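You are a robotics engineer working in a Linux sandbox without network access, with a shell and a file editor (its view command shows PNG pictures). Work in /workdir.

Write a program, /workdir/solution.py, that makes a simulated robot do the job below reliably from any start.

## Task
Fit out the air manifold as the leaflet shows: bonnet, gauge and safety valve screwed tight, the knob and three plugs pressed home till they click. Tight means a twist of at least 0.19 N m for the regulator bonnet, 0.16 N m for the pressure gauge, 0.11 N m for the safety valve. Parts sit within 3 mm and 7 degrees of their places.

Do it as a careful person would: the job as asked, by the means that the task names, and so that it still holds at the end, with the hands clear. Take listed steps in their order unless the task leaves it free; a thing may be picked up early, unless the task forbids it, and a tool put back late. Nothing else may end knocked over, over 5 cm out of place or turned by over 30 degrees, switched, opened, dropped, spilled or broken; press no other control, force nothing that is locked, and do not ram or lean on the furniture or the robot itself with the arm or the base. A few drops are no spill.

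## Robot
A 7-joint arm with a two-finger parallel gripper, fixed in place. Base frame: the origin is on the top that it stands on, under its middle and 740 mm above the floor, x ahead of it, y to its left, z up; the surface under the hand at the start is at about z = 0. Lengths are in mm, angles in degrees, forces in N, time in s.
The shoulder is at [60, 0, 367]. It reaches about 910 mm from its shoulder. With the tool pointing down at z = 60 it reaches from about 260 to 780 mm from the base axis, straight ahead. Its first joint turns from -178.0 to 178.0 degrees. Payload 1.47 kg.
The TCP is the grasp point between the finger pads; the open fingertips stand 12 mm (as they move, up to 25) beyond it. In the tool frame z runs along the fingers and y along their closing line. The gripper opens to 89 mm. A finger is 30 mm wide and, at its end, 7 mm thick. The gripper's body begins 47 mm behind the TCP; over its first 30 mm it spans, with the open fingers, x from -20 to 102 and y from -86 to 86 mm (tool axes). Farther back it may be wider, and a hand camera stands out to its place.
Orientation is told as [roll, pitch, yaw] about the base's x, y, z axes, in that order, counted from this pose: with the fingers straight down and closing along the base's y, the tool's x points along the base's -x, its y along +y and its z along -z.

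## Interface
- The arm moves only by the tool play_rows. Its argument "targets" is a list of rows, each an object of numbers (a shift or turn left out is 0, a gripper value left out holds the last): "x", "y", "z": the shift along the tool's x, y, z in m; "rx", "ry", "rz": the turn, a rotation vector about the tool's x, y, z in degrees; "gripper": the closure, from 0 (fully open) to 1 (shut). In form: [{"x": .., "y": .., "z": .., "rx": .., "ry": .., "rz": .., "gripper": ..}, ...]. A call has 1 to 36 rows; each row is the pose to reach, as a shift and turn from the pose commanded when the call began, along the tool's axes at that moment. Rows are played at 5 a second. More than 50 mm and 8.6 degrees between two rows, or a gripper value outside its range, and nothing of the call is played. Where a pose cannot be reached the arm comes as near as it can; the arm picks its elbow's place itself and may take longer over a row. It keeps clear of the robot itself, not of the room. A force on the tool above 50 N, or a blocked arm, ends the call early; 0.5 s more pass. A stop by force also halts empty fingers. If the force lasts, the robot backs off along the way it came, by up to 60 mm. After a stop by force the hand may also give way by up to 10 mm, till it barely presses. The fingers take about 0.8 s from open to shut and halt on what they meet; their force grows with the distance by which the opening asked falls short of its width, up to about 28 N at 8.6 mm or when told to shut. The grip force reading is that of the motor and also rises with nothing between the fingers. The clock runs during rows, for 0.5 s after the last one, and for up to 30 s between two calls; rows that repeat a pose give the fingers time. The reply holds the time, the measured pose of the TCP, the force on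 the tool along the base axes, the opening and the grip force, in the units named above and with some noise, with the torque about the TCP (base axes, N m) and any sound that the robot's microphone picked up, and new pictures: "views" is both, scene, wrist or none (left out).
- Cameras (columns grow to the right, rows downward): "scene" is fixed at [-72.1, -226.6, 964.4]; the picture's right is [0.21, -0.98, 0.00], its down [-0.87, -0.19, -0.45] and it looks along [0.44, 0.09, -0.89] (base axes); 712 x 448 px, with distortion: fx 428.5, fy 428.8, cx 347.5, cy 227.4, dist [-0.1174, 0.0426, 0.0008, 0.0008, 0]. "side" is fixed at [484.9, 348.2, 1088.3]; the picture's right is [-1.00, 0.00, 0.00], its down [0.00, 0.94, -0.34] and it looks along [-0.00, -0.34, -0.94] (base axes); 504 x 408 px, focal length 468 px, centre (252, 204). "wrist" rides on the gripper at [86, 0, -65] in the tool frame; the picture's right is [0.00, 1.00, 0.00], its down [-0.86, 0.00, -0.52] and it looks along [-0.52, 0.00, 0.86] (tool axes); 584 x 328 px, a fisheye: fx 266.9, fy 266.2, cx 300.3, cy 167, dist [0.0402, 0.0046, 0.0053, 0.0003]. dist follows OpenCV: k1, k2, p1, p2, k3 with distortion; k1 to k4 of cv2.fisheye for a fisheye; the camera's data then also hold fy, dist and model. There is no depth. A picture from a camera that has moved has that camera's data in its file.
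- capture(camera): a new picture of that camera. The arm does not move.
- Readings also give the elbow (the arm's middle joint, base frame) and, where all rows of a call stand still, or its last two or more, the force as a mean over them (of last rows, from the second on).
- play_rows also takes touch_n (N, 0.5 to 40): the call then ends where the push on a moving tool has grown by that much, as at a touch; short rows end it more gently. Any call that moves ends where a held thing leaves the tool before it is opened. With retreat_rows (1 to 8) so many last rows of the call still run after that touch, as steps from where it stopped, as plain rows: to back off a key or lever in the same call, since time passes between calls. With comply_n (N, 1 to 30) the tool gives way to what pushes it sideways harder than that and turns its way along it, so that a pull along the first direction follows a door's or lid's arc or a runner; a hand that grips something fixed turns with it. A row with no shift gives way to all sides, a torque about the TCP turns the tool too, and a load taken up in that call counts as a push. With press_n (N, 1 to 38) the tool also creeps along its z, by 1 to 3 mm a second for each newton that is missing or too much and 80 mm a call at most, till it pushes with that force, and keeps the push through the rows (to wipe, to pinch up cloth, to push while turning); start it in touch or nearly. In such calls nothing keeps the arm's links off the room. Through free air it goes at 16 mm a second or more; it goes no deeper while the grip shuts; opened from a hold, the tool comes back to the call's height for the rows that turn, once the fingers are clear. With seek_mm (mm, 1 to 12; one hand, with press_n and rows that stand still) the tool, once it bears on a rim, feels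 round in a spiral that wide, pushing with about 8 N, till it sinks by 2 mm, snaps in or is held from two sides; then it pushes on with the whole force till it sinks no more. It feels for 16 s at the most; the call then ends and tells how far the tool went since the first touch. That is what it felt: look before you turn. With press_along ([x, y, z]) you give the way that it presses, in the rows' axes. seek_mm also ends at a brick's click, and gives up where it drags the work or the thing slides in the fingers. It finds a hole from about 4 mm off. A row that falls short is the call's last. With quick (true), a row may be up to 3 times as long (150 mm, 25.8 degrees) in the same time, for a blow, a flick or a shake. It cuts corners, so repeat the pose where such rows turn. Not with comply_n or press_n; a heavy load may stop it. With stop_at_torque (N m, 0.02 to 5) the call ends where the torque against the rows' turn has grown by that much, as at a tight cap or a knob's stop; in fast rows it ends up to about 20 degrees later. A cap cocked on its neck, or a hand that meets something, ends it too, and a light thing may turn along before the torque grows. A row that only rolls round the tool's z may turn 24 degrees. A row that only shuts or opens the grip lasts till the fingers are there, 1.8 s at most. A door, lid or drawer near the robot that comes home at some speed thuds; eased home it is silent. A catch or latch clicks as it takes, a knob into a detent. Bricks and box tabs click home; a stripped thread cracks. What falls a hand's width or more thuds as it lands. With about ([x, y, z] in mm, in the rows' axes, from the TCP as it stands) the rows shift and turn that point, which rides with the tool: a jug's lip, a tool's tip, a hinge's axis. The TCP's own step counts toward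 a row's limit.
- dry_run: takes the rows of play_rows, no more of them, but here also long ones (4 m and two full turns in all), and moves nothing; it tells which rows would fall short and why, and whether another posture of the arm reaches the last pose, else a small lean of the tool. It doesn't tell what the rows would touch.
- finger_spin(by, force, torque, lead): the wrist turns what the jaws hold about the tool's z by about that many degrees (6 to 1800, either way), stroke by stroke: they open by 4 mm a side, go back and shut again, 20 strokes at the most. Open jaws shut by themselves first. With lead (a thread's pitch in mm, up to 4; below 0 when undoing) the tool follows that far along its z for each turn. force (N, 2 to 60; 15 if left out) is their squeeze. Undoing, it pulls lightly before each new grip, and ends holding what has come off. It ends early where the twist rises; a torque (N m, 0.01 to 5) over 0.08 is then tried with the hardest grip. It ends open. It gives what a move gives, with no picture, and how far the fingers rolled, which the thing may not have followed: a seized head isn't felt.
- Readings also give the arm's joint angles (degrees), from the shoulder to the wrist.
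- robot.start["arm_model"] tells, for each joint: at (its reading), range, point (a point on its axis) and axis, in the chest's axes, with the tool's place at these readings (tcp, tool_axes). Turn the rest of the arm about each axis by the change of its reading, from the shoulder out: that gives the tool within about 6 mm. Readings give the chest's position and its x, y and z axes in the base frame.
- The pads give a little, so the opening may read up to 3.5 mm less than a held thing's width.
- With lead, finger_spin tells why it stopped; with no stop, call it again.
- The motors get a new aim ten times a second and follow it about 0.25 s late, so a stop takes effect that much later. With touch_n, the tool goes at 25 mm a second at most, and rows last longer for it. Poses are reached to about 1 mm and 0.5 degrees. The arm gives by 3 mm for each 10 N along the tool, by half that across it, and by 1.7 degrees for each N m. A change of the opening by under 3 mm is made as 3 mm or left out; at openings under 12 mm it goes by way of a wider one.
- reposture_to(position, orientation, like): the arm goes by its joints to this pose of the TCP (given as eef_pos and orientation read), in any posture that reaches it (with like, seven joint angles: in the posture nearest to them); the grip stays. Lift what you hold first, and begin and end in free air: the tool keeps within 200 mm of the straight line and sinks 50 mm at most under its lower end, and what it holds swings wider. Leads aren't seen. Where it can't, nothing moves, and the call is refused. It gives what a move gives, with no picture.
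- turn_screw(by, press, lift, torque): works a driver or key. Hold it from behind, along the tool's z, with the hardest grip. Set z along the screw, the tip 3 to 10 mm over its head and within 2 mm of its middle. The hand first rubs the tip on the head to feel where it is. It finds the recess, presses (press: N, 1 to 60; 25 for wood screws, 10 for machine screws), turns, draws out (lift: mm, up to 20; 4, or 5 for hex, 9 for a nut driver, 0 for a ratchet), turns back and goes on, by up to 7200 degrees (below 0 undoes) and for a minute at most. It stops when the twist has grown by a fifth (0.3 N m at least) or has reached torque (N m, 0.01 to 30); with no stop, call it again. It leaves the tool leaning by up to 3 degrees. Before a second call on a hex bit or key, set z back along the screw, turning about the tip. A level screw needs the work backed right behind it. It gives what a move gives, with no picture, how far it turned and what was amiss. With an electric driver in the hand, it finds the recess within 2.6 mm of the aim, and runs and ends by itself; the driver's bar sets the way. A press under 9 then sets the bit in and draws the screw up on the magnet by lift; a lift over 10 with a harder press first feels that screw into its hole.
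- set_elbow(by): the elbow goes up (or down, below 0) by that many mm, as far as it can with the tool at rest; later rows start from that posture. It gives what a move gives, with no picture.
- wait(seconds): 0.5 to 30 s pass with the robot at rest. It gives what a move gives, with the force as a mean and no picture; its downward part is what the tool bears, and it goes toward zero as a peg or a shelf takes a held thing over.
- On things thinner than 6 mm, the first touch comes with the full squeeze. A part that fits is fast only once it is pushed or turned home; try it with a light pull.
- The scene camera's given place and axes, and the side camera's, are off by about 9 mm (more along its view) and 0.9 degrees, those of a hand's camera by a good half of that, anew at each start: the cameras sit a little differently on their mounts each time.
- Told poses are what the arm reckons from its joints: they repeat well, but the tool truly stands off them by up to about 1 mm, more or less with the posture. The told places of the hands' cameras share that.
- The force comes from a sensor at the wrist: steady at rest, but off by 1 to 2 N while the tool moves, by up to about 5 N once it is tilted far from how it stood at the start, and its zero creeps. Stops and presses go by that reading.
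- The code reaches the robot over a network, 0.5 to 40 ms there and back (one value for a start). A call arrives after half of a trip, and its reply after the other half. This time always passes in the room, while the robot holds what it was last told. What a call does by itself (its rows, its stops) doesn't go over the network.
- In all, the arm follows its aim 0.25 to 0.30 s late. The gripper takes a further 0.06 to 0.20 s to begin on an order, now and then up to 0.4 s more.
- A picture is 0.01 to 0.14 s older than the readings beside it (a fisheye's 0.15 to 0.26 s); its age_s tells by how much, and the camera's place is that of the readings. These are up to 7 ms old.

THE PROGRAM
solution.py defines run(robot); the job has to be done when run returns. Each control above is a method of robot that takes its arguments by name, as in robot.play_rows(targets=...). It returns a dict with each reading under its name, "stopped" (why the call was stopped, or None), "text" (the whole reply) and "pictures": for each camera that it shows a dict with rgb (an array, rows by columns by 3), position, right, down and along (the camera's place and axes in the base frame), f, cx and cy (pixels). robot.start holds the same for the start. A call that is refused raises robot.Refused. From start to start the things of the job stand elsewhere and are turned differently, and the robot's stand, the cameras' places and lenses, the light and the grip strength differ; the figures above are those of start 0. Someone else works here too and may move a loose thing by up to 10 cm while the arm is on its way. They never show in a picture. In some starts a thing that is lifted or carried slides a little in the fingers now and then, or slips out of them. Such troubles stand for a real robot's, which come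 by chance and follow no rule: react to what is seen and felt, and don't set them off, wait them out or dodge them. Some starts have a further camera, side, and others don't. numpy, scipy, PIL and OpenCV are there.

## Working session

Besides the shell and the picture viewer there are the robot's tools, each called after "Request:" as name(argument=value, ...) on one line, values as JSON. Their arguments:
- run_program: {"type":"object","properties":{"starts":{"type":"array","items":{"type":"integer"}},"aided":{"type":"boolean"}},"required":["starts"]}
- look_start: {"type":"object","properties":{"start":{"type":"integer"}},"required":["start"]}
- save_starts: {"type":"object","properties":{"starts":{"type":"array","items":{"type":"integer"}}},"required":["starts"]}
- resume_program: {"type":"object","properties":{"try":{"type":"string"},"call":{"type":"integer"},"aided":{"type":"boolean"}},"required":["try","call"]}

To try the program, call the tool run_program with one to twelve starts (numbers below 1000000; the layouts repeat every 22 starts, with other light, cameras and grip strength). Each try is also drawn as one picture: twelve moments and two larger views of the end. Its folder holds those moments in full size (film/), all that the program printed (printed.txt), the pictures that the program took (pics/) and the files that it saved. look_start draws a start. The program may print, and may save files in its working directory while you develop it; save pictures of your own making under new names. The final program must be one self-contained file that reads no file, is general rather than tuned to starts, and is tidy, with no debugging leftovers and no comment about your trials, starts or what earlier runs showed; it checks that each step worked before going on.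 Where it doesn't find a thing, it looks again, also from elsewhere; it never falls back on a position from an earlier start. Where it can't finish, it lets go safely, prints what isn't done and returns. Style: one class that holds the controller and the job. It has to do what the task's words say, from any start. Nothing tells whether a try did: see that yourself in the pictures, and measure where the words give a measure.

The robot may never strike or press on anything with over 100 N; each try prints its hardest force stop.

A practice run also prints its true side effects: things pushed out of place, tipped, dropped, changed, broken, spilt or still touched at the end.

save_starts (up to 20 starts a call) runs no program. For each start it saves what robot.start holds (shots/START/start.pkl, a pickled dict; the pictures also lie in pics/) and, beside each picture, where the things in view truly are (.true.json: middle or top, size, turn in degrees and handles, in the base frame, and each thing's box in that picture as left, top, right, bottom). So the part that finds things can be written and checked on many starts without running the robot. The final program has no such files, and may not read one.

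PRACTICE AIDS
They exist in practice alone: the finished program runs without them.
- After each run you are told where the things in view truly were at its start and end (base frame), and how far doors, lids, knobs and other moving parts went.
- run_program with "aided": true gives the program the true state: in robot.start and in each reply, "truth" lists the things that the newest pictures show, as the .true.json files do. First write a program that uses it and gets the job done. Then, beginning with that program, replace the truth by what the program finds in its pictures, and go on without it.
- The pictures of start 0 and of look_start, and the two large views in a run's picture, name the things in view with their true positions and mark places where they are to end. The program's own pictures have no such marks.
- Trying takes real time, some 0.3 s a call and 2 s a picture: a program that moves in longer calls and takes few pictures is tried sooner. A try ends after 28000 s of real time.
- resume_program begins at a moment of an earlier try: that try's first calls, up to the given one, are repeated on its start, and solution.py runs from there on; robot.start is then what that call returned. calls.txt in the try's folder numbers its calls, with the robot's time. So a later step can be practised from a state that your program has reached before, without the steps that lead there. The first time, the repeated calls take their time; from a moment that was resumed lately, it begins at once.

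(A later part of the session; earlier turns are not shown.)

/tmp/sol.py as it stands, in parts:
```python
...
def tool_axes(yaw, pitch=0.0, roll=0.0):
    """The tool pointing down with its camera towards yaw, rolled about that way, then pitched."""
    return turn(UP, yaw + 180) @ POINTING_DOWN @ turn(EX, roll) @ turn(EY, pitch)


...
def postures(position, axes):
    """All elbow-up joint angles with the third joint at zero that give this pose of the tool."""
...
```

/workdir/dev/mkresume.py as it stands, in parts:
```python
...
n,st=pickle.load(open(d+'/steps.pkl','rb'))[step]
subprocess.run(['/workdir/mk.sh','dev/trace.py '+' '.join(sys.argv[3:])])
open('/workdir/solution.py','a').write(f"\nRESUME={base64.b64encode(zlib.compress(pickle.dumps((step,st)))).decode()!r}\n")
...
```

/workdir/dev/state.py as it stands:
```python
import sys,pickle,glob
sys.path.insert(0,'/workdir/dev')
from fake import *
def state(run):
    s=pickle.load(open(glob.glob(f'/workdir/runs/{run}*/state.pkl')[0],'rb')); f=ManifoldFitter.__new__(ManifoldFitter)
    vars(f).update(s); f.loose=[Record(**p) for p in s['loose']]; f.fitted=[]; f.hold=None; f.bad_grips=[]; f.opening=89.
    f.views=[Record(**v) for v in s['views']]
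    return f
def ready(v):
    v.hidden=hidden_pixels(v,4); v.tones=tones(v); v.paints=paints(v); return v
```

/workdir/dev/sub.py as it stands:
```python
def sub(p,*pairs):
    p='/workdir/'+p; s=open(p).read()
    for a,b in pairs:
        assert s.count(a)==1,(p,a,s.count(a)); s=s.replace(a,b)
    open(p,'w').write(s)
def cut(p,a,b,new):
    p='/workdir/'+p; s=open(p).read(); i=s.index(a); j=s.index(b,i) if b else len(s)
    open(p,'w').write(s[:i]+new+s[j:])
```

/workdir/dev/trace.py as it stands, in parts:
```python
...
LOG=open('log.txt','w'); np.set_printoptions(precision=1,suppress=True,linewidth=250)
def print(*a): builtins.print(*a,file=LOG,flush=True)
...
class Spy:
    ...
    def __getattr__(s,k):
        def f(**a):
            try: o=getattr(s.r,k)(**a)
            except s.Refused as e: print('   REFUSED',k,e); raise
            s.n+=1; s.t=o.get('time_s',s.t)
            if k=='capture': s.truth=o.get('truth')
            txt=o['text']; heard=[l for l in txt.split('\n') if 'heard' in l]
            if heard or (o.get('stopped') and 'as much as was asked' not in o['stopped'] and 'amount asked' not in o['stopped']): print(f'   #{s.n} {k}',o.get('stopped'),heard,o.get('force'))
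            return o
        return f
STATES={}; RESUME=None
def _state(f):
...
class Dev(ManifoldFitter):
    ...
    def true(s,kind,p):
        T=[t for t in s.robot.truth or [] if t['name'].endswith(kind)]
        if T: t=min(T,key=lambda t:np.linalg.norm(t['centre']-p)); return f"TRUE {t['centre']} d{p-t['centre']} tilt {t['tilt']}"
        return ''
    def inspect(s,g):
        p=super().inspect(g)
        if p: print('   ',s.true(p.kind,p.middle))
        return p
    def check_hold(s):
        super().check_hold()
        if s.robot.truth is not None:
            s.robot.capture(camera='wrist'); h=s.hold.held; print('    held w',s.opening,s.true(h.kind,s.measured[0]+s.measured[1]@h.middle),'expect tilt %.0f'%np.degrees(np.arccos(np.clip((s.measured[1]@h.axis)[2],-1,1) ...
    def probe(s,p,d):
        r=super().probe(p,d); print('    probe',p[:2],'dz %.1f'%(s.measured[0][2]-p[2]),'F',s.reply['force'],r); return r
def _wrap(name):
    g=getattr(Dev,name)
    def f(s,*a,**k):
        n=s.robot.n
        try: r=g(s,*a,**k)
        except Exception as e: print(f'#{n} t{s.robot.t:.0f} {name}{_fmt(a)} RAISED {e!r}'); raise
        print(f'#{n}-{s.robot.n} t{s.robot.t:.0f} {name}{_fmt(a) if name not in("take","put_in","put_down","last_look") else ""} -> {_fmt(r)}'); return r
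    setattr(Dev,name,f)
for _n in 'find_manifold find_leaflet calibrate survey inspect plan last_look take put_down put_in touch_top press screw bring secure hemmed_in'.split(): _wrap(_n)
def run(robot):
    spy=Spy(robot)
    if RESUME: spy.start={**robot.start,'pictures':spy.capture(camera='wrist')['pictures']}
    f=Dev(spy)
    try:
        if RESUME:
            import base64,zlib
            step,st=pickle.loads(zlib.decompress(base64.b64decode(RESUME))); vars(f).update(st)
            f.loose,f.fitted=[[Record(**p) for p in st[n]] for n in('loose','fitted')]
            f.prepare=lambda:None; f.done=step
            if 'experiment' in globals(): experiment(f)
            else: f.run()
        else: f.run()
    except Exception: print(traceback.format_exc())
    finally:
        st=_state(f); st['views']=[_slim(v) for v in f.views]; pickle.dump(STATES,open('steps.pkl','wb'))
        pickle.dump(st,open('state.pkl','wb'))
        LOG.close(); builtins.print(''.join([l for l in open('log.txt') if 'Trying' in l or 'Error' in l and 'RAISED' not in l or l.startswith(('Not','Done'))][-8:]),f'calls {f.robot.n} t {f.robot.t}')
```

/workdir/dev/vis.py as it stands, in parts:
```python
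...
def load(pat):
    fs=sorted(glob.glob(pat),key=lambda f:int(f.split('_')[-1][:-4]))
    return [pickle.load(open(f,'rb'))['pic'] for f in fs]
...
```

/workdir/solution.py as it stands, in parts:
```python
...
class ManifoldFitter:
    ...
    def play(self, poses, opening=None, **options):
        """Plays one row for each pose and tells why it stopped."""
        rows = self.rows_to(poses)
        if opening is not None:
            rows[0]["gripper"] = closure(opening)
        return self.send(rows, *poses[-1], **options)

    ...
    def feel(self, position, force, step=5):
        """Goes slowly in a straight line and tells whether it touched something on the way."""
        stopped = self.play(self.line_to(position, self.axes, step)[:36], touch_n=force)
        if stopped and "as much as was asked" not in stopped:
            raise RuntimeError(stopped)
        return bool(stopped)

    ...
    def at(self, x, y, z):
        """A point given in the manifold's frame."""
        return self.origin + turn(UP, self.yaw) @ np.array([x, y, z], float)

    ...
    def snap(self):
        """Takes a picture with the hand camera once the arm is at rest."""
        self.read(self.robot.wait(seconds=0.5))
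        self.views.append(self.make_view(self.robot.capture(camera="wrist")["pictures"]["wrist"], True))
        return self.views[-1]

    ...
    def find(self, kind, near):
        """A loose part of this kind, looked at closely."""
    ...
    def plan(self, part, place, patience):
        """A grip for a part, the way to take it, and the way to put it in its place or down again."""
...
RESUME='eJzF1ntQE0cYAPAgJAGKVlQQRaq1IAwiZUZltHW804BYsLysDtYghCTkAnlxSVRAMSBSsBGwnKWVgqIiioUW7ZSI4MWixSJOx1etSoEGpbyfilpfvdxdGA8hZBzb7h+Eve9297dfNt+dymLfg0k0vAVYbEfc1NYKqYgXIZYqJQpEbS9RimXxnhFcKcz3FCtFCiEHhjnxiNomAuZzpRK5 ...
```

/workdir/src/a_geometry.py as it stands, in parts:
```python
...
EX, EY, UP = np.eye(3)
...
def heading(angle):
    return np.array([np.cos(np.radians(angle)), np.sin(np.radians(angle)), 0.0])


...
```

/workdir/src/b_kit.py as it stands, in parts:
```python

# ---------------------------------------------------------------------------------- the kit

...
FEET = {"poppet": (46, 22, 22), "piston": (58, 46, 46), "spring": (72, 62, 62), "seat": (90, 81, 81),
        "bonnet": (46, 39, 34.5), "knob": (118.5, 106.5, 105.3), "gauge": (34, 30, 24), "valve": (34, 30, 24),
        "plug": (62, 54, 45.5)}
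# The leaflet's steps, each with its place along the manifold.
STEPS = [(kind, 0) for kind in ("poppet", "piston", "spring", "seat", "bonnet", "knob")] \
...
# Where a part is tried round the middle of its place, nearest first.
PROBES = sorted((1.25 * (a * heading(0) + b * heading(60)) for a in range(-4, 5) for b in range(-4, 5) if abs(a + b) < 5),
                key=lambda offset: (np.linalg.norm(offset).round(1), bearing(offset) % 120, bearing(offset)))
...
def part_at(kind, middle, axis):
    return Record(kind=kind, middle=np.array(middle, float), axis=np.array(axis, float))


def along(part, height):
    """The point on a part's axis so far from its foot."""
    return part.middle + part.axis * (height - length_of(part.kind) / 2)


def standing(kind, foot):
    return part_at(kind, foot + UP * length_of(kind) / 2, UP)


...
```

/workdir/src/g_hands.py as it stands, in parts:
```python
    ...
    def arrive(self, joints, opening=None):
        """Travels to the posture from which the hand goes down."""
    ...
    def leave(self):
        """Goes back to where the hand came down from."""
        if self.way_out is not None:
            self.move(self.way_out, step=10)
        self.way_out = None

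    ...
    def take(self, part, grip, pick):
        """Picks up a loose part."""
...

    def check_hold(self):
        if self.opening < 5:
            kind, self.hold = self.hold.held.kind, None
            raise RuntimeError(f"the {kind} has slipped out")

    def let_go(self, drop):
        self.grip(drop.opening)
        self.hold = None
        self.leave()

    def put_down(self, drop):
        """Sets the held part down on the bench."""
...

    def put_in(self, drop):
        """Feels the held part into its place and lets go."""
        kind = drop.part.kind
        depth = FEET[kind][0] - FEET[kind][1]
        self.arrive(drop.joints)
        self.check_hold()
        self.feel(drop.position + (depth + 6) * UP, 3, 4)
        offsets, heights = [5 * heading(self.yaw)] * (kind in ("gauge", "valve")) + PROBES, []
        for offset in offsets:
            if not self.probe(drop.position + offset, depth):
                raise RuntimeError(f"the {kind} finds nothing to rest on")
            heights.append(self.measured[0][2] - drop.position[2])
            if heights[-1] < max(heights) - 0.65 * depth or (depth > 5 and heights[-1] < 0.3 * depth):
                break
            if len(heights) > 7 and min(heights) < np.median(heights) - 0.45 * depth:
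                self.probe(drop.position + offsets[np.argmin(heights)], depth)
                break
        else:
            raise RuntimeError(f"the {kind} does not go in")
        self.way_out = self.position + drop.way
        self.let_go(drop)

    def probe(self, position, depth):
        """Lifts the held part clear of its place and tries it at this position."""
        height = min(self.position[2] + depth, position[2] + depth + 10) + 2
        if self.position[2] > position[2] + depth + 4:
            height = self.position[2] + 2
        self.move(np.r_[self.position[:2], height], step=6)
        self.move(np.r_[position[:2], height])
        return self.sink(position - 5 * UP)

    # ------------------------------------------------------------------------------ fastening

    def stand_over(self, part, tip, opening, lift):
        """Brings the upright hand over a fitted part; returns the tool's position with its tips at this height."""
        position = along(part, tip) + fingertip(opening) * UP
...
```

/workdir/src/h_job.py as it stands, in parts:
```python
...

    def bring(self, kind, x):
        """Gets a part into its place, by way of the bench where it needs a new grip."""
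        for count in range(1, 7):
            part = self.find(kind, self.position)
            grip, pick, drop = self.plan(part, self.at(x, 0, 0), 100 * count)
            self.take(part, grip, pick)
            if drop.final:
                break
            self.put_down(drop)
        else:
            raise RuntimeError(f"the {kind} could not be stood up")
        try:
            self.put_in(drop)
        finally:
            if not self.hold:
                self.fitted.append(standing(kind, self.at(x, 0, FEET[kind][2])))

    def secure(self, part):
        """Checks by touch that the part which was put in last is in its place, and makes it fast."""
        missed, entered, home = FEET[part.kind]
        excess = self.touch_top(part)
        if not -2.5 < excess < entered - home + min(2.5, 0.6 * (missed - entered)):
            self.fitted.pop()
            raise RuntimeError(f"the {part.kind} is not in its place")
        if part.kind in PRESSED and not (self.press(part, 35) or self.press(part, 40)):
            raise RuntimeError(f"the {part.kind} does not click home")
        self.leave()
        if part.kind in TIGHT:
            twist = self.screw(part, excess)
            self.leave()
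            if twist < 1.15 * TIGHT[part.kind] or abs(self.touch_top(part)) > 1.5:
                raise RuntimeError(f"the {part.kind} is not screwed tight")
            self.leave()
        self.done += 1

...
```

```bash
cd /workdir; python3 - <<'E'
import sys; sys.path.insert(0,'dev')
from sub import *
sub('src/b_kit.py',('"plug": (62, 54, 45.5)','"plug": (62, 56, 45.5)'),
('for a in range(-4, 5) for b in range(-4, 5) if abs(a + b) < 5)','for a in range(-3, 4) for b in range(-3, 4) if abs(a + b) < 4)'))
cut('src/g_hands.py','    def put_in','    # -----------------------------------------------------------------------','''    def put_in(self, drop):
        """Feels the held part into its place and lets go."""
        kind = drop.part.kind
        depth = FEET[kind][0] - FEET[kind][1]
        self.arrive(drop.joints)
        self.check_hold()
        self.feel(drop.position + (depth + 4) * UP, 3, 4)
        offsets, heights = [5 * heading(self.yaw)] * (kind in ("gauge", "valve")) + PROBES, []
        for offset in offsets:
            heights.append(self.probe(drop.position + offset, depth, kind))
            if heights[-1] < max(heights) - 0.65 * depth or (depth > 5 and heights[-1] < 0.3 * depth):
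                break
            if len(heights) > 7 and min(heights) < np.median(heights) - 0.45 * depth:
                self.probe(drop.position + offsets[np.argmin(heights)], depth, kind)
                break
        else:
            raise RuntimeError(f"the {kind} does not go in")
        self.way_out = self.position + drop.way
        self.let_go(drop)

    def probe(self, position, depth, kind):
        """Lifts the held part clear of its place and tries it at a position; returns how far above that it stops."""
        lift = max(1.5, min(self.position[2] - position[2], 0) + depth + 2 - max(0, self.position[2] - position[2] - depth / 2))
        lifted = self.position + lift * UP
        if np.linalg.norm((position - lifted)[:2]) > 0.1:
            self.play([(lifted, self.axes)] * 2 + [(np.r_[position[:2], lifted[2]], self.axes)])
        if not self.sink(position - 7 * UP):
            raise RuntimeError(f"the {kind} finds nothing to rest on")
        if self.measured[0][2] > position[2] + depth + 8:
            raise RuntimeError(f"something is in the {kind}'s place")
        if kind == "plug":
            self.feel(self.position - 14 * UP, 10, 1.5)
        return self.measured[0][2] - position[2]

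''')
sub('src/g_hands.py',('''        lift = max(1.5, min(self.position[2] - position[2], 0) + depth + 2 - max(0, self.position[2] - position[2] - depth / 2))
        lifted = self.position + lift * UP
''','''        lifted = self.position + max(2, position[2] + depth + 3 - self.position[2]) * UP
'''))
cut('src/h_job.py','    def bring','    def secure','''    def carry(self, part, x, patience=100):
        """Takes a part and puts it in its place, or down on the bench where it needs a new grip."""
        grip, pick, drop = self.plan(part, self.at(x, 0, 0), patience)
        self.take(part, grip, pick)
        if not drop.final:
            return self.put_down(drop)
        try:
            self.put_in(drop)
        finally:
            self.fitted.append(standing(part.kind, self.at(x, 0, FEET[part.kind][2])))

    def bring(self, kind, x):
        """Finds a part and gets it into its place."""
        for count in range(1, 7):
            self.carry(self.find(kind, self.position), x, 100 * count)
            if len(self.fitted) > self.done:
                return
        raise RuntimeError(f"the {kind} could not be stood up")

''')
sub('src/h_job.py',('''        if not -2.5 < excess < entered - home + min(2.5, 0.6 * (missed - entered)):
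            self.fitted.pop()
            raise RuntimeError(f"the {part.kind} is not in its place")
''','''        if not -2.5 < excess < entered - home + min(3, 0.6 * (missed - entered)):
            self.leave()
            self.fitted.pop()
            if abs(home + excess - missed) < 4:
                self.carry(standing(part.kind, along(part, excess)), STEPS[self.done][1])
            raise RuntimeError(f"the {part.kind} was not in its place")
'''))
sub('src/a_geometry.py',('XXXX','')) if 0 else None
sub('src/b_kit.py',('return Record(kind=kind, middle=np.array(middle, float), axis=np.array(axis, float))','return Record(kind=kind, middle=np.array(middle, float), axis=np.array(axis, float), match=0.0, sight=0.0, views=[])'))
cut('dev/trace.py','    def check_hold','def _wrap','''    def check_hold(s):
        super().check_hold()
        if s.robot.truth is not None:
            v=s.snap(); h=s.hold.held; v.held=vars(h); v.truth=s.robot.truth; p=s.measured[0]+s.measured[1]@h.middle
            T=[t for t in s.robot.truth if t['name'].endswith(h.kind)]; et=np.degrees(np.arccos(np.clip((s.measured[1]@h.axis)[2],-1,1)))
            t=min(T,key=lambda t:np.linalg.norm(t['centre']-p)) if T else None
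            if not t or np.linalg.norm(t['centre']-p)>2 or abs(t['tilt']-et)>2.5: print('    SLID w',s.opening,s.true(h.kind,p),'expect tilt %.0f'%et,'tool',(t['centre']-p)@s.measured[1] if t else '')
    def probe(s,p,d,k):
        r=super().probe(p,d,k); LOG.write('p%.1f '%r); return r
    def sink(s,p,*a):
        r=super().sink(p,*a)
        if s.hold and s.hold.held.kind=='plug': LOG.write('s%.1f/'%(s.measured[0][2]-p[2]-7))
        return r
    def prepare(s):
        super().prepare()
        s.fitted=[standing(k,s.at(x,0,FEET[k][2])) for k,x in STEPS[:FIRST]]; s.done=FIRST
''')
sub('dev/trace.py',("STATES={}; RESUME=None","STATES={}; RESUME=None; FIRST=0; LIMIT=2200"),
("            s.n+=1; s.t=o.get('time_s',s.t)\n","            s.n+=1; s.t=o.get('time_s',s.t)\n            if s.t>LIMIT: raise TimeoutError('LIMIT')\n"),
("""        if p: print('   ',s.true(p.kind,p.middle))""","""        if p and s.robot.truth is not None: LOG.write(s.true(p.kind,p.middle)+' ')"""),
("if 'Trying' in l or 'Error' in l and 'RAISED' not in l or l.startswith(('Not','Done'))][-8:])","if l.startswith(('Not','Done')) or 'Error' in l and 'RAISED' not in l][-2:])"))
E
./mk.sh dev/trace.py; echo "FIRST=8; LIMIT=520" >> solution.py
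```

```text
(no output)
```

Request:
run_program(starts=[0,1,2,3,4,5,6,7], aided=true)

```text
start 0: the program ran to its end; ended at 383 s after 265 calls; force stops 0; side effects: none; picture: runs/024_start0/film.png
truly, at the start (base frame, mm): valve poppet middle [406.0, -177.0, 18.0], turned -11.0 degrees; nylon piston middle [567.0, 6.0, 13.0], turned -9.0 degrees; coil spring middle [568.0, 90.0, 14.0], turned -77.0 degrees; spring seat middle [720.0, -205.0, 9.0], turned -56.0 degrees; regulator bonnet middle [842.0, -142.0, 21.0], turned -124.0 degrees; regulator knob middle [431.0, -48.0, 10.0], turned -147.0 degrees; pressure gauge middle [644.0, -153.0, 21.0], turned -179.0 degrees; safety valve middle [306.0, -55.0, 11.0], turned 162.0 degrees; blanking plug middle [194.0, -32.0, 9.0], turned -152.0 degrees; blanking plug middle [64.0, -251.0, 9.0], turned 57.0 degrees; blanking plug middle [227.0, -300.0, 9.0], turned -51.0 degrees; drilled block middle [550.0, -230.0, 9.0], turned 180.0 degrees; plug block middle [270.0, -230.0, 12.0], turned 180.0 degrees; leaflet middle [368.0, -449.0, 133.0], turned 176.0 degrees
truly, at the end (base frame, mm): valve poppet middle [406.0, -177.0, 18.0], turned -11.0 degrees; nylon piston middle [567.0, 6.0, 13.0], turned -9.0 degrees; coil spring middle [568.0, 90.0, 14.0], turned -77.0 degrees; spring seat middle [720.0, -205.0, 9.0], turned -56.0 degrees; regulator bonnet middle [842.0, -142.0, 21.0], turned -124.0 degrees; regulator knob middle [475.0, 0.0, 10.0], turned -133.0 degrees; pressure gauge middle [644.0, -153.0, 21.0], turned -179.0 degrees; safety valve middle [420.0, 121.0, 12.0], turned 33.0 degrees; blanking plug middle [350.0, -110.0, 65.0], turned -104.0 degrees; blanking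 plug middle [270.0, -110.0, 65.0], turned -104.0 degrees; blanking plug middle [310.0, -110.0, 65.0], turned 64.0 degrees; plug block middle [270.0, -230.0, 12.0], turned 180.0 degrees; drilled block middle [550.0, -230.0, 9.0], turned 180.0 degrees; leaflet middle [368.0, -449.0, 133.0], turned 176.0 degrees
Done: the manifold is fitted out.
 calls 265 t 383.1

start 1: the program ran to its end; ended at 289 s after 206 calls; force stops 0; side effects: none; picture: runs/024_start1/film.png
truly, at the start (base frame, mm): valve poppet middle [829.0, 130.0, 18.0], turned -180.0 degrees; nylon piston middle [500.0, 123.0, 13.0], turned 70.0 degrees; coil spring middle [423.0, 245.0, 14.0], turned -149.0 degrees; spring seat middle [463.0, 311.0, 9.0], turned 27.0 degrees; regulator bonnet middle [684.0, 375.0, 21.0], turned -78.0 degrees; regulator knob middle [388.0, 210.0, 10.0], turned -139.0 degrees; pressure gauge middle [539.0, 424.0, 21.0], turned 149.0 degrees; safety valve middle [543.0, 297.0, 11.0], turned 160.0 degrees; blanking plug middle [287.0, 196.0, 9.0], turned -176.0 degrees; blanking plug middle [556.0, 41.0, 9.0], turned 89.0 degrees; blanking plug middle [281.0, -140.0, 9.0], turned -145.0 degrees; plug block middle [424.0, -43.0, 12.0], turned -135.0 degrees; drilled block middle [622.0, 155.0, 9.0], turned -135.0 degrees; leaflet middle [602.0, -151.0, 133.0], turned -136.0 degrees
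truly, at the end (base frame, mm): valve poppet middle [829.0, 130.0, 18.0], turned -180.0 degrees; nylon piston middle [500.0, 123.0, 13.0], turned 70.0 degrees; coil spring middle [423.0, 245.0, 14.0], turned -149.0 degrees; spring seat middle [463.0, 311.0, 9.0], turned 27.0 degrees; regulator bonnet middle [684.0, 375.0, 21.0], turned -78.0 degrees; regulator knob middle [388.0, 210.0, 10.0], turned -139.0 degrees; pressure gauge middle [539.0, 424.0, 21.0], turned 149.0 degrees; safety valve middle [543.0, 297.0, 11.0], turned 160.0 degrees; blanking plug middle [396.0, 99.0, 65.0], turned 105.0 degrees; blanking plug middle [368.0, 71.0, 65.0], turned -96.0 degrees; blanking plug middle [340.0, 42.0, 65.0], turned -139.0 degrees; plug block middle [424.0, -43.0, 12.0], turned -135.0 degrees; leaflet middle [602.0, -151.0, 133.0], turned -136.0 degrees; drilled block middle [622.0, 155.0, 9.0], turned -135.0 degrees
Done: the manifold is fitted out.
 calls 206 t 288.9

start 2: the program ran to its end; ended at 522 s after 366 calls; force stops 0; side effects: am plug1 is still touched; picture: runs/024_start2/film.png
truly, at the start (base frame, mm): valve poppet middle [702.0, -82.0, 18.0], turned 150.0 degrees; nylon piston middle [643.0, 84.0, 13.0], turned -104.0 degrees; coil spring middle [624.0, 20.0, 14.0], turned 165.0 degrees; spring seat middle [688.0, -311.0, 9.0], turned -32.0 degrees; regulator bonnet middle [741.0, 34.0, 21.0], turned 105.0 degrees; regulator knob middle [123.0, -330.0, 10.0], turned 48.0 degrees; pressure gauge middle [619.0, -134.0, 21.0], turned 158.0 degrees; safety valve middle [297.0, -285.0, 11.0], turned 19.0 degrees; blanking plug middle [364.0, -30.0, 9.0], turned -5.0 degrees; blanking plug middle [473.0, -166.0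, 9.0], turned 134.0 degrees; blanking plug middle [198.0, -123.0, 9.0], turned 18.0 degrees; leaflet middle [416.0, -447.0, 133.0], turned 180.0 degrees; plug block middle [270.0, -230.0, 12.0], turned 180.0 degrees
truly, at the end (base frame, mm): valve poppet middle [702.0, -82.0, 18.0], turned 150.0 degrees; nylon piston middle [643.0, 84.0, 13.0], turned -104.0 degrees; coil spring middle [624.0, 20.0, 14.0], turned 165.0 degrees; spring seat middle [688.0, -311.0, 9.0], turned -32.0 degrees; regulator bonnet middle [741.0, 34.0, 21.0], turned 105.0 degrees; regulator knob middle [123.0, -330.0, 10.0], turned 48.0 degrees; pressure gauge middle [619.0, -134.0, 21.0], turned 158.0 degrees; safety valve middle [297.0, -285.0, 11.0], turned 19.0 degrees; blanking plug middle [310.0, -110.0, 65.0], turned 57.0 degrees; blanking plug middle [270.0, -110.0, 76.0], turned 107.0 degrees; blanking plug middle [350.0, -110.0, 65.0], turned -33.0 degrees; plug block middle [270.0, -230.0, 12.0], turned 180.0 degrees; drilled block middle [550.0, -230.0, 9.0], turned 180.0 degrees; leaflet middle [416.0, -447.0, 133.0], turned 180.0 degrees
    if s.t>LIMIT: raise TimeoutError('LIMIT')
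TimeoutError: LIMIT
 calls 366 t 521.8

start 3: the program ran to its end; ended at 309 s after 215 calls; force stops 0; side effects: none; picture: runs/024_start3/film.png
truly, at the start (base frame, mm): valve poppet middle [234.0, -391.0, 18.0], turned 142.0 degrees; nylon piston middle [674.0, -363.0, 13.0], turned 6.0 degrees; coil spring middle [467.0, -151.0, 14.0], turned -72.0 degrees; spring seat middle [327.0, -68.0, 9.0], turned 108.0 degrees; regulator bonnet middle [541.0, 6.0, 21.0], turned 151.0 degrees; regulator knob middle [67.0, -179.0, 10.0], turned -114.0 degrees; pressure gauge middle [659.0, -219.0, 21.0], turned -76.0 degrees; safety valve middle [302.0, -347.0, 11.0], turned 89.0 degrees; blanking plug middle [-4.0, -346.0, 9.0], turned 162.0 degrees; blanking plug middle [270.0, -117.0, 9.0], turned -131.0 degrees; blanking plug middle [215.0, -277.0, 9.0], turned -107.0 degrees; plug block middle [170.0, -330.0, 12.0], turned 180.0 degrees; drilled block middle [450.0, -330.0, 9.0], turned -180.0 degrees; leaflet middle [398.0, -548.0, 133.0], turned -177.0 degrees
truly, at the end (base frame, mm): valve poppet middle [234.0, -391.0, 18.0], turned 142.0 degrees; nylon piston middle [674.0, -363.0, 13.0], turned 6.0 degrees; coil spring middle [467.0, -151.0, 14.0], turned -72.0 degrees; spring seat middle [327.0, -68.0, 9.0], turned 108.0 degrees; regulator bonnet middle [541.0, 6.0, 21.0], turned 151.0 degrees; regulator knob middle [67.0, -179.0, 10.0], turned -114.0 degrees; pressure gauge middle [659.0, -219.0, 21.0], turned -76.0 degrees; safety valve middle [302.0, -347.0, 11.0], turned 89.0 degrees; blanking plug middle [170.0, -210.0, 65.0], turned -74.0 degrees; blanking plug middle [210.0, -210.0, 65.0], turned -139.0 degrees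; blanking plug middle [250.0, -210.0, 65.0], turned -64.0 degrees; plug block middle [170.0, -330.0, 12.0], turned 180.0 degrees; drilled block middle [450.0, -330.0, 9.0], turned -180.0 degrees; leaflet middle [398.0, -548.0, 133.0], turned -177.0 degrees
Done: the manifold is fitted out.
 calls 215 t 308.7

start 4: the program ran to its end; ended at 447 s after 314 calls; force stops 0; side effects: none; picture: runs/024_start4/film.png
truly, at the start (base frame, mm): valve poppet middle [445.0, 307.0, 18.0], turned 14.0 degrees; nylon piston middle [567.0, 614.0, 13.0], turned 131.0 degrees; coil spring middle [322.0, 374.0, 14.0], turned -167.0 degrees; spring seat middle [510.0, 322.0, 9.0], turned 166.0 degrees; regulator bonnet middle [588.0, 454.0, 21.0], turned -109.0 degrees; regulator knob middle [258.0, 353.0, 10.0], turned 153.0 degrees; pressure gauge middle [675.0, 323.0, 21.0], turned -51.0 degrees; safety valve middle [595.0, 366.0, 17.0], turned 151.0 degrees; blanking plug middle [271.0, 59.0, 9.0], turned -106.0 degrees; blanking plug middle [451.0, 56.0, 9.0], turned -139.0 degrees; blanking plug middle [459.0, 139.0, 9.0], turned 163.0 degrees; plug block middle [424.0, 170.0, 12.0], turned -135.0 degrees; leaflet middle [704.0, 118.0, 133.0], turned -132.0 degrees; drilled block middle [651.0, 360.0, 9.0], turned -125.0 degrees
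truly, at the end (base frame, mm): valve poppet middle [445.0, 307.0, 18.0], turned 14.0 degrees; nylon piston middle [567.0, 614.0, 13.0], turned 131.0 degrees; coil spring middle [322.0, 374.0, 14.0], turned -167.0 degrees; spring seat middle [510.0, 322.0, 9.0], turned 166.0 degrees; regulator bonnet middle [266.0, 506.0, 42.0], turned 0.0 degrees; regulator knob middle [258.0, 353.0, 10.0], turned 153.0 degrees; pressure gauge middle [675.0, 323.0, 21.0], turned -51.0 degrees; safety valve middle [595.0, 366.0, 17.0], turned 151.0 degrees; blanking plug middle [340.0, 255.0, 65.0], turned 19.0 degrees; blanking plug middle [368.0, 283.0, 65.0], turned -26.0 degrees; blanking plug middle [396.0, 311.0, 65.0], turned -18.0 degrees; plug block middle [424.0, 170.0, 12.0], turned -135.0 degrees; drilled block middle [651.0, 360.0, 9.0], turned -125.0 degrees; leaflet middle [704.0, 118.0, 133.0], turned -132.0 degrees
Done: the manifold is fitted out.
 calls 314 t 446.6

start 5: the program ran to its end; ended at 310 s after 204 calls; force stops 0; side effects: none; picture: runs/024_start5/film.png
truly, at the start (base frame, mm): valve poppet middle [390.0, 64.0, 18.0], turned -46.0 degrees; nylon piston middle [600.0, 340.0, 13.0], turned -164.0 degrees; coil spring middle [690.0, 362.0, 14.0], turned 41.0 degrees; spring seat middle [597.0, 96.0, 9.0], turned -164.0 degrees; regulator bonnet middle [518.0, 261.0, 21.0], turned -120.0 degrees; regulator knob middle [259.0, 205.0, 10.0], turned -72.0 degrees; pressure gauge middle [414.0, 381.0, 21.0], turned 158.0 degrees; safety valve middle [434.0, -29.0, 11.0], turned -71.0 degrees; blanking plug middle [327.0, 229.0, 9.0], turned -4.0 degrees; blanking plug middle [326.0, 6.0, 9.0], turned -161.0 degrees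; blanking plug middle [227.0, -192.0, 9.0], turned 57.0 degrees; plug block middle [371.0, -40.0, 12.0], turned -134.0 degrees; leaflet middle [667.0, -29.0, 133.0], turned -128.0 degrees; drilled block middle [578.0, 174.0, 9.0], turned -130.0 degrees
truly, at the end (base frame, mm): valve poppet middle [390.0, 64.0, 18.0], turned -46.0 degrees; nylon piston middle [600.0, 340.0, 13.0], turned -164.0 degrees; coil spring middle [690.0, 362.0, 14.0], turned 41.0 degrees; spring seat middle [597.0, 96.0, 9.0], turned -164.0 degrees; regulator bonnet middle [267.0, 366.0, 42.0], turned 14.0 degrees; regulator knob middle [259.0, 205.0, 10.0], turned -72.0 degrees; pressure gauge middle [414.0, 381.0, 21.0], turned 158.0 degrees; safety valve middle [434.0, -29.0, 11.0], turned -71.0 degrees; blanking plug middle [325.0, 99.0, 65.0], turned -74.0 degrees; blanking plug middle [297.0, 71.0, 65.0], turned -120.0 degrees; blanking plug middle [269.0, 42.0, 70.0], turned -67.0 degrees; plug block middle [371.0, -40.0, 12.0], turned -134.0 degrees; drilled block middle [578.0, 174.0, 9.0], turned -130.0 degrees; leaflet middle [667.0, -29.0, 133.0], turned -128.0 degrees
Not done: plug (the manifold is out of reach).
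 calls 202 t 310.3

start 6: the program ran to its end; ended at 358 s after 242 calls; force stops 0; side effects: none; picture: runs/024_start6/film.png
truly, at the start (base frame, mm): valve poppet middle [126.0, 300.0, 18.0], turned -58.0 degrees; nylon piston middle [190.0, 674.0, 13.0], turned -144.0 degrees; coil spring middle [402.0, 503.0, 14.0], turned -2.0 degrees; spring seat middle [307.0, 395.0, 9.0], turned 11.0 degrees; regulator bonnet middle [48.0, 591.0, 21.0], turned -97.0 degrees; regulator knob middle [168.0, 112.0, 10.0], turned -42.0 degrees; pressure gauge middle [-13.0, 443.0, 21.0], turned 157.0 degrees; safety valve middle [375.0, 654.0, 11.0], turned -79.0 degrees; blanking plug middle [247.0, 173.0, 9.0], turned -122.0 degrees; blanking plug middle [169.0, 339.0, 9.0], turned 73.0 degrees; blanking plug middle [300.0, 60.0, 9.0], turned -26.0 degrees; leaflet middle [534.0, 242.0, 133.0], turned -104.0 degrees; plug block middle [330.0, 220.0, 12.0], turned -90.0 degrees; drilled block middle [338.0, 543.0, 9.0], turned -92.0 degrees
truly, at the end (base frame, mm): valve poppet middle [126.0, 300.0, 18.0], turned -58.0 degrees; nylon piston middle [190.0, 674.0, 13.0], turned -144.0 degrees; coil spring middle [402.0, 503.0, 14.0], turned -2.0 degrees; spring seat middle [307.0, 395.0, 9.0], turned 11.0 degrees; regulator bonnet middle [48.0, 591.0, 21.0], turned -97.0 degrees; regulator knob middle [168.0, 112.0, 10.0], turned -42.0 degrees; pressure gauge middle [-13.0, 443.0, 21.0], turned 157.0 degrees; safety valve middle [375.0, 654.0, 11.0], turned -79.0 degrees; blanking plug middle [210.0, 300.0, 65.0], turned 72.0 degrees; blanking plug middle [210.0, 260.0, 65.0], turned -83.0 degrees; blanking plug middle [210.0, 220.0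, 65.0], turned -29.0 degrees; plug block middle [330.0, 220.0, 12.0], turned -90.0 degrees; leaflet middle [534.0, 242.0, 133.0], turned -104.0 degrees; drilled block middle [338.0, 543.0, 9.0], turned -92.0 degrees
Done: the manifold is fitted out.
 calls 242 t 358.4

start 7: the program ran to its end; ended at 394 s after 277 calls; force stops 0; side effects: none; picture: runs/024_start7/film.png
truly, at the start (base frame, mm): valve poppet middle [408.0, 411.0, 18.0], turned 14.0 degrees; nylon piston middle [202.0, 579.0, 13.0], turned 53.0 degrees; coil spring middle [434.0, 645.0, 14.0], turned -133.0 degrees; spring seat middle [214.0, 634.0, 9.0], turned -43.0 degrees; regulator bonnet middle [20.0, 498.0, 21.0], turned -34.0 degrees; regulator knob middle [79.0, 259.0, 10.0], turned -164.0 degrees; pressure gauge middle [360.0, 702.0, 21.0], turned -41.0 degrees; safety valve middle [168.0, 462.0, 11.0], turned -87.0 degrees; blanking plug middle [290.0, 372.0, 9.0], turned 170.0 degrees; blanking plug middle [291.0, 19.0, 9.0], turned -34.0 degrees; blanking plug middle [370.0, 368.0, 9.0], turned -108.0 degrees
truly, at the end (base frame, mm): valve poppet middle [408.0, 411.0, 18.0], turned 14.0 degrees; nylon piston middle [202.0, 579.0, 13.0], turned 53.0 degrees; coil spring middle [434.0, 645.0, 14.0], turned -133.0 degrees; spring seat middle [214.0, 634.0, 9.0], turned -43.0 degrees; regulator bonnet middle [20.0, 498.0, 21.0], turned -34.0 degrees; regulator knob middle [79.0, 259.0, 10.0], turned -164.0 degrees; pressure gauge middle [360.0, 702.0, 21.0], turned -41.0 degrees; safety valve middle [120.0, 449.0, 12.0], turned 109.0 degrees; blanking plug middle [210.0, 260.0, 65.0], turned 161.0 degrees; blanking plug middle [210.0, 220.0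, 65.0], turned -44.0 degrees; blanking plug middle [210.0, 300.0, 65.0], turned 60.0 degrees; plug block middle [330.0, 220.0, 12.0], turned -90.0 degrees; drilled block middle [330.0, 500.0, 9.0], turned -90.0 degrees; leaflet middle [546.0, 357.0, 133.0], turned -86.0 degrees
Done: the manifold is fitted out.
 calls 277 t 393.9
```

```bash
cd /workdir; cat > dev/rep.sh <<'E'
#!/bin/bash
# short report of a batch: dev/rep.sh 024
for d in $(ls -d /workdir/runs/$1_start* | sort -V); do echo "== $(basename $d) $(tail -1 $d/calls.txt)"
grep -h 'Trying\|SLID\|REFUSED\|Not done\|Traceback\|stopped in\|heard' $d/log.txt | grep -v "heard: snap\|'heard: click" | cut -c1-${2:-170} | uniq -c | head -${3:-12}; done
E
chmod +x dev/rep.sh; dev/rep.sh 024; for s in 0 1 2 3 4 5 6 7; do grep -h 'put_in' runs/024_start$s/log.txt | sed 's/#.*//' | cut -c1-150| tr '\n' '|';  grep -h 'touch_top' runs/024_start$s/log.txt | awk '{printf "%s ",$NF}'; echo; done
```

```text
== 024_start0 265 383.1 s play_rows
== 024_start1 206 288.9 s play_rows
== 024_start2 366 521.8 s play_rows
      8 Trying again: there is no way there.
      1 Traceback (most recent call last):
== 024_start3 215 308.7 s play_rows
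== 024_start4 314 446.6 s play_rows
      1 Trying again: the held thing left the tool; the commanded pose is now the measured one.
      1 Trying again: the plug was not in its place.
== 024_start5 202 310.3 s play_rows
      2    REFUSED reposture_to it found no way there; nothing moved
      9 Trying again: the manifold is out of reach.
      1 Not done: plug (the manifold is out of reach).
== 024_start6 242 358.4 s play_rows
== 024_start7 277 393.9 s play_rows
      1 Trying again: the plug is no longer there.
      1     SLID w 18.1 TRUE [59.0, 666.0, 69.0] d[2.5 0.5 0.6] tilt 89 expect tilt 90 tool [ 1.9 -0.4  1.8]
      1     SLID w 18.1 TRUE [210.0, 301.0, 124.0] d[ 0.5 -0.9  2.1] tilt 2 expect tilt 0 tool [ 2.  -1.   0.8]
s0.9/p-5.9 |s1.5/p-5.8 |s0.9/p-6.0 |4.87 4.67 4.07 
s1.9/p-4.8 |s1.6/p-5.2 |s1.2/p-5.6 |4.77 4.67 4.57 
s1.8/p-5.2 |s2.0/p-4.8 ||    self.put_in(drop)|  File "solution.py", line 1409, in put_in|4.30 4.40 
s0.4/p-5.9 |s4.5/p-5.3 |s1.3/p-5.4 |4.74 4.84 4.74 
s1.1/p-5.2 |s4.7/p4.4 s4.5/p4.5 s5.7/p5.5 s1.5/p-5.3 ||s0.8/p-6.0 |5.67 5.47 -5.53 5.17 
s2.0/p-4.9 |s1.6/p-4.9 |s1.6/p-4.6 |5.75 5.35 reach') reach') reach') reach') reach') reach') reach') reach') reach') 
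s1.7/p-4.6 |s0.5/p-6.4 |s2.8/p-5.7 |4.96 4.76 4.66 
s2.9/p-4.4 |s1.4/p-6.0 |s1.8/p-5.3 |4.66 4.56 4.56 
```

```bash
cd /workdir; grep -v 'last_look' runs/024_start2/log.txt | sed -n '12,34p' | cut -c1-250; echo; grep -B3 -A3 'left the tool; the commanded pose is now the measured one \[' runs/024_start4/log.txt | cut -c1-250; grep -B4 -A2 REFUSED runs/024_start5/log.txt | cut -c1-250 | head -20; cat > /tmp/t10.py <<'E'
import sys; sys.path.insert(0,'/workdir/dev')
from state import *
import pickle
print(pickle.load(open('/workdir/shots/0/start.pkl','rb'))['arm_model'])
for z in(100,110,130,150,200): print(z,[q.round() for q in postures(np.array([269,42,z]),tool_axes(0))])
E
python3 /tmp/t10.py | cut -c1-1500
```

```text
#87-87 t120 hemmed_in(<plug [ 472.3 -165.8    9. ] ax[ 68 -73   0] m0.90> 10) -> False
#87-87 t120 plan(<plug [ 196.1 -124.1    9. ] ax[-28  96   0] m0.79> [ 269.5 -109.5   -0. ] 100) -> (<grip sl-110 w18 c16 tipH24> <at [ 197.3 -128.2   30.6] q[-49  -3   0 169  15  33  11] op27 c36> <at [531.2  41.9  30.6] q[  2  24   0 134 -65  12 -8
#87-87 t120 hemmed_in(<plug [ 196.1 -124.1    9. ] ax[-28  96   0] m0.79> 10) -> True
TRUE [198.0, -123.0, 9.0] d[-0.1 -0.2  0. ] tilt 90 #87-96 t134 inspect(<plug [ 196.1 -124.1    9. ] ax[-28  96   0] m0.79>) -> <plug [ 197.9 -123.2    9. ] ax[-27  96   0] m0.87>
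#96-96 t134 plan(<plug [ 197.9 -123.2    9. ] ax[-27  96   0] m0.87> None 100) -> (<grip sl-120 w18 c14 tipH33> <at [ 197.6 -122.2   31.1] q[-52   4   0 162  16  43   8] op32 c39> <at [535.4  38.9  31.1] q[ 12  26   0 129 -65  32 -50] op32 c69>)
#96-109 t151 take -> None
s-3.0/#109-119 t166 put_down -> None
TRUE [536.0, 41.0, 9.0] d[-0.5 -1.3  0. ] tilt 90 #119-127 t176 inspect(<plug [535.   39.7   9. ] ax[ 50 -87   0] m1.00>) -> <plug [535.5  39.7   9. ] ax[ 53 -85   0] m0.82>
#127-127 t176 plan(<plug [535.5  39.7   9. ] ax[ 53 -85   0] m0.82> [ 349.5 -109.7   -0. ] 100) -> (<grip sl-60 w18 c16 tipH23> <at [544.   26.1  31.1] q[  -6   38    0  105   27   59 -147] op32 c14> <final [ 365.2 -125.4   91.5] q[-31  40   0 104  1
#127-139 t193 take -> None
s1.8/p-5.2 #139-151 t212 put_in -> None
#119-151 t212 bring(plug 175) -> None
#151-157 t223 touch_top(<plug [ 349.5 -109.7   65. ] ax[  0   0 100] m0.00>) -> 4.30
   #158 play_rows stopped in row 19: the force on the tool changed by as much as was asked; the commanded pose now lies on the row's line, as far along as the tool got ['heard: snap'] [-0.1, 0.7, 1.3]
#157-161 t231 press(<plug [ 349.5 -109.7   65. ] ax[  0   0 100] m0.00> 35) -> True
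#151-162 t232 secure(<plug [ 349.5 -109.7   65. ] ax[  0   0 100] m0.00>) -> None
TRUE [473.0, -166.0, 9.0] d[-0.1 -0.3  0. ] tilt 90 #162-171 t244 inspect(<plug [ 472.3 -165.8    9. ] ax[ 68 -73   0] m0.90>) -> <plug [ 472.9 -166.3    9. ] ax[ 69 -72   0] m0.82>
#171-171 t244 plan(<plug [ 472.9 -166.3    9. ] ax[ 69 -72   0] m0.82> [ 309.5 -109.6   -0. ] 100) -> (<grip sl60 w18 c16 tipH23> <at [ 484.  -177.9   31.1] q[-27  41   0 100  10  69  13] op32 c24> <final [ 288.2 -115.4   91.5] q[-98  42   0 166 -94 
#171 t244 take(<plug [ 472.9 -166.3    9. ] ax[ 69 -72   0] m0.82> <grip sl60 w18 c16 tipH23> <at [ 484.  -177.9   31.1] q[-27  41   0 100  10  69  13] op32 c24>) RAISED RuntimeError('there is no way there')
#162 t244 bring(plug 215) RAISED RuntimeError('there is no way there')
Trying again: there is no way there.
TRUE [458.0, 122.0, 9.0] d[ 0.  -1.2  0. ] tilt 90 #171-180 t256 inspect(<plug [459.  120.5   9. ] ax[ 50 -86   0] m0.86>) -> <plug [458.  120.8   9. ] ax[ 51 -86   0] m0.80>
#180-180 t256 plan(<plug [458.  120.8   9. ] ax[ 51 -86   0] m0.80> [ 309.5 -109.6   -0. ] 100) -> (<grip sl-60 w18 c16 tipH23> <at [466.3 107.   31.1] q[   4   27    0  126   36   49 -147] op32 c10> <final [315.2 -88.3  91.5] q[ 17  15   0 149 -52  

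#214-214 t307 plan(<plug [270.8  59.1   9. ] ax[28 96  0] m0.83> [339.5 254.8  -0.4] 100) -> (<grip sl50 w18 c19 tipH20> <at [275.3  74.7  30.8] q[ 38  14   0 150 -28  53 -11] op32 c7> <final [354.9 239.4  91.4] q[  17   22    0  129   47   67 -153] 
#216-218 t313 last_look -> ([0.1 0.1 0. ] R)
#214-225 t322 take -> None
   #226 reposture_to the held thing left the tool; the commanded pose is now the measured one [] [0.1, 0.2, 0.3]
#225 t324 put_in(<final [354.9 239.4  91.4] q[  17   22    0  129   47   67 -153] op32 c20>) RAISED RuntimeError('the held thing left the tool; the commanded pose is now the measured one')
#208 t324 bring(plug 255) RAISED RuntimeError('the held thing left the tool; the commanded pose is now the measured one')
Trying again: the held thing left the tool; the commanded pose is now the measured one.
TRUE [327.0, 229.0, 9.0] d[ 0.2 -0.2  0. ] tilt 90 #86-93 t128 inspect(<plug [327.2 229.    9. ] ax[-100    7    0] m0.85>) -> <plug [327.2 228.8   9. ] ax[-100    8    0] m0.79>
#93-93 t128 plan(<plug [327.2 228.8   9. ] ax[-100    8    0] m0.79> [325.8  99.1  -0.5] 100) -> (<grip sl-60 w18 c16 tipH23> <at [311.3 230.   31.1] q[ 76  25   0 154  81 -30  -1] op32 c48> <final [331.5  77.7  91.1] q[-18  17   0 145  50  70  15] o
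#95-97 t133 last_look -> ([-0.3  0.2  0. ] R)
#93-104 t142 take -> None
   REFUSED reposture_to it found no way there; nothing moved
s2.0/p-4.9 #104-117 t162 put_in -> None
#86-117 t162 bring(plug 175) -> None
--
TRUE [326.0, 6.0, 9.0] d[ 1.6 -0.2  0. ] tilt 90 #128-135 t191 inspect(<plug [327.4   5.9   9. ] ax[95 32  0] m0.85>) -> <plug [327.6   5.8   9. ] ax[96 28  0] m0.67>
#135-135 t191 plan(<plug [327.6   5.8   9. ] ax[96 28  0] m0.67> [297.4  70.9  -0.5] 100) -> (<grip sl60 w18 c16 tipH23> <at [343.   10.3  31.1] q[  6  17   0 141  -7  52  -5] op27 c20> <final [286.4  51.7  91.1] q[ -64   42    0  163 -107  -49  -27]
#137-139 t208 last_look -> ([-0.3 -0.2  0. ] R)
#135-146 t216 take -> None
   REFUSED reposture_to it found no way there; nothing moved
s1.6/p-4.9 #146-160 t237 put_in -> None
#128-160 t237 bring(plug 215) -> None
{'at': [-96.71, -52.96, 75.86, 132.37, 53.35, 74.83, 131.15], 'range': [[-175.0, 175.0], [-116.0, 118.0], [-175.0, 175.0], [-3.0, 181.0], [-175.0, 175.0], [-95.0, 178.0], [-175.0, 175.0]], 'point': [[60.0, 0.0, 0.0], [60.0, 0.0, 0.0], [87.3, 232.3, 176.5], [137.0, 218.7, 186.8], [409.5, 1.9, 141.7], [409.5, 1.9, 141.7], [459.6, -55.3, 44.7]], 'axis': [[0.0, 0.0, 1.0], [0.9931, -0.1169, 0.0], [0.0933, 0.7928, 0.6023], [0.3109, 0.5515, -0.7741], [0.6359, -0.726, -0.2618], [0.7523, 0.6588, 0.0004], [0.0002, 0.0004, -1.0]], 'slides': [False, False, False, False, False, False, False], 'tcp': [459.7, -55.2, -105.1], 'tool_axes': [[-1.0, -0.001, -0.0002], [-0.001, 1.0, 0.0004], [0.0002, 0.0004, -1.0]]}
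100 []
110 []
130 []
150 []
200 [array([ 11., -46.,   0., 176.,   0.,  50.,  11.])]
```

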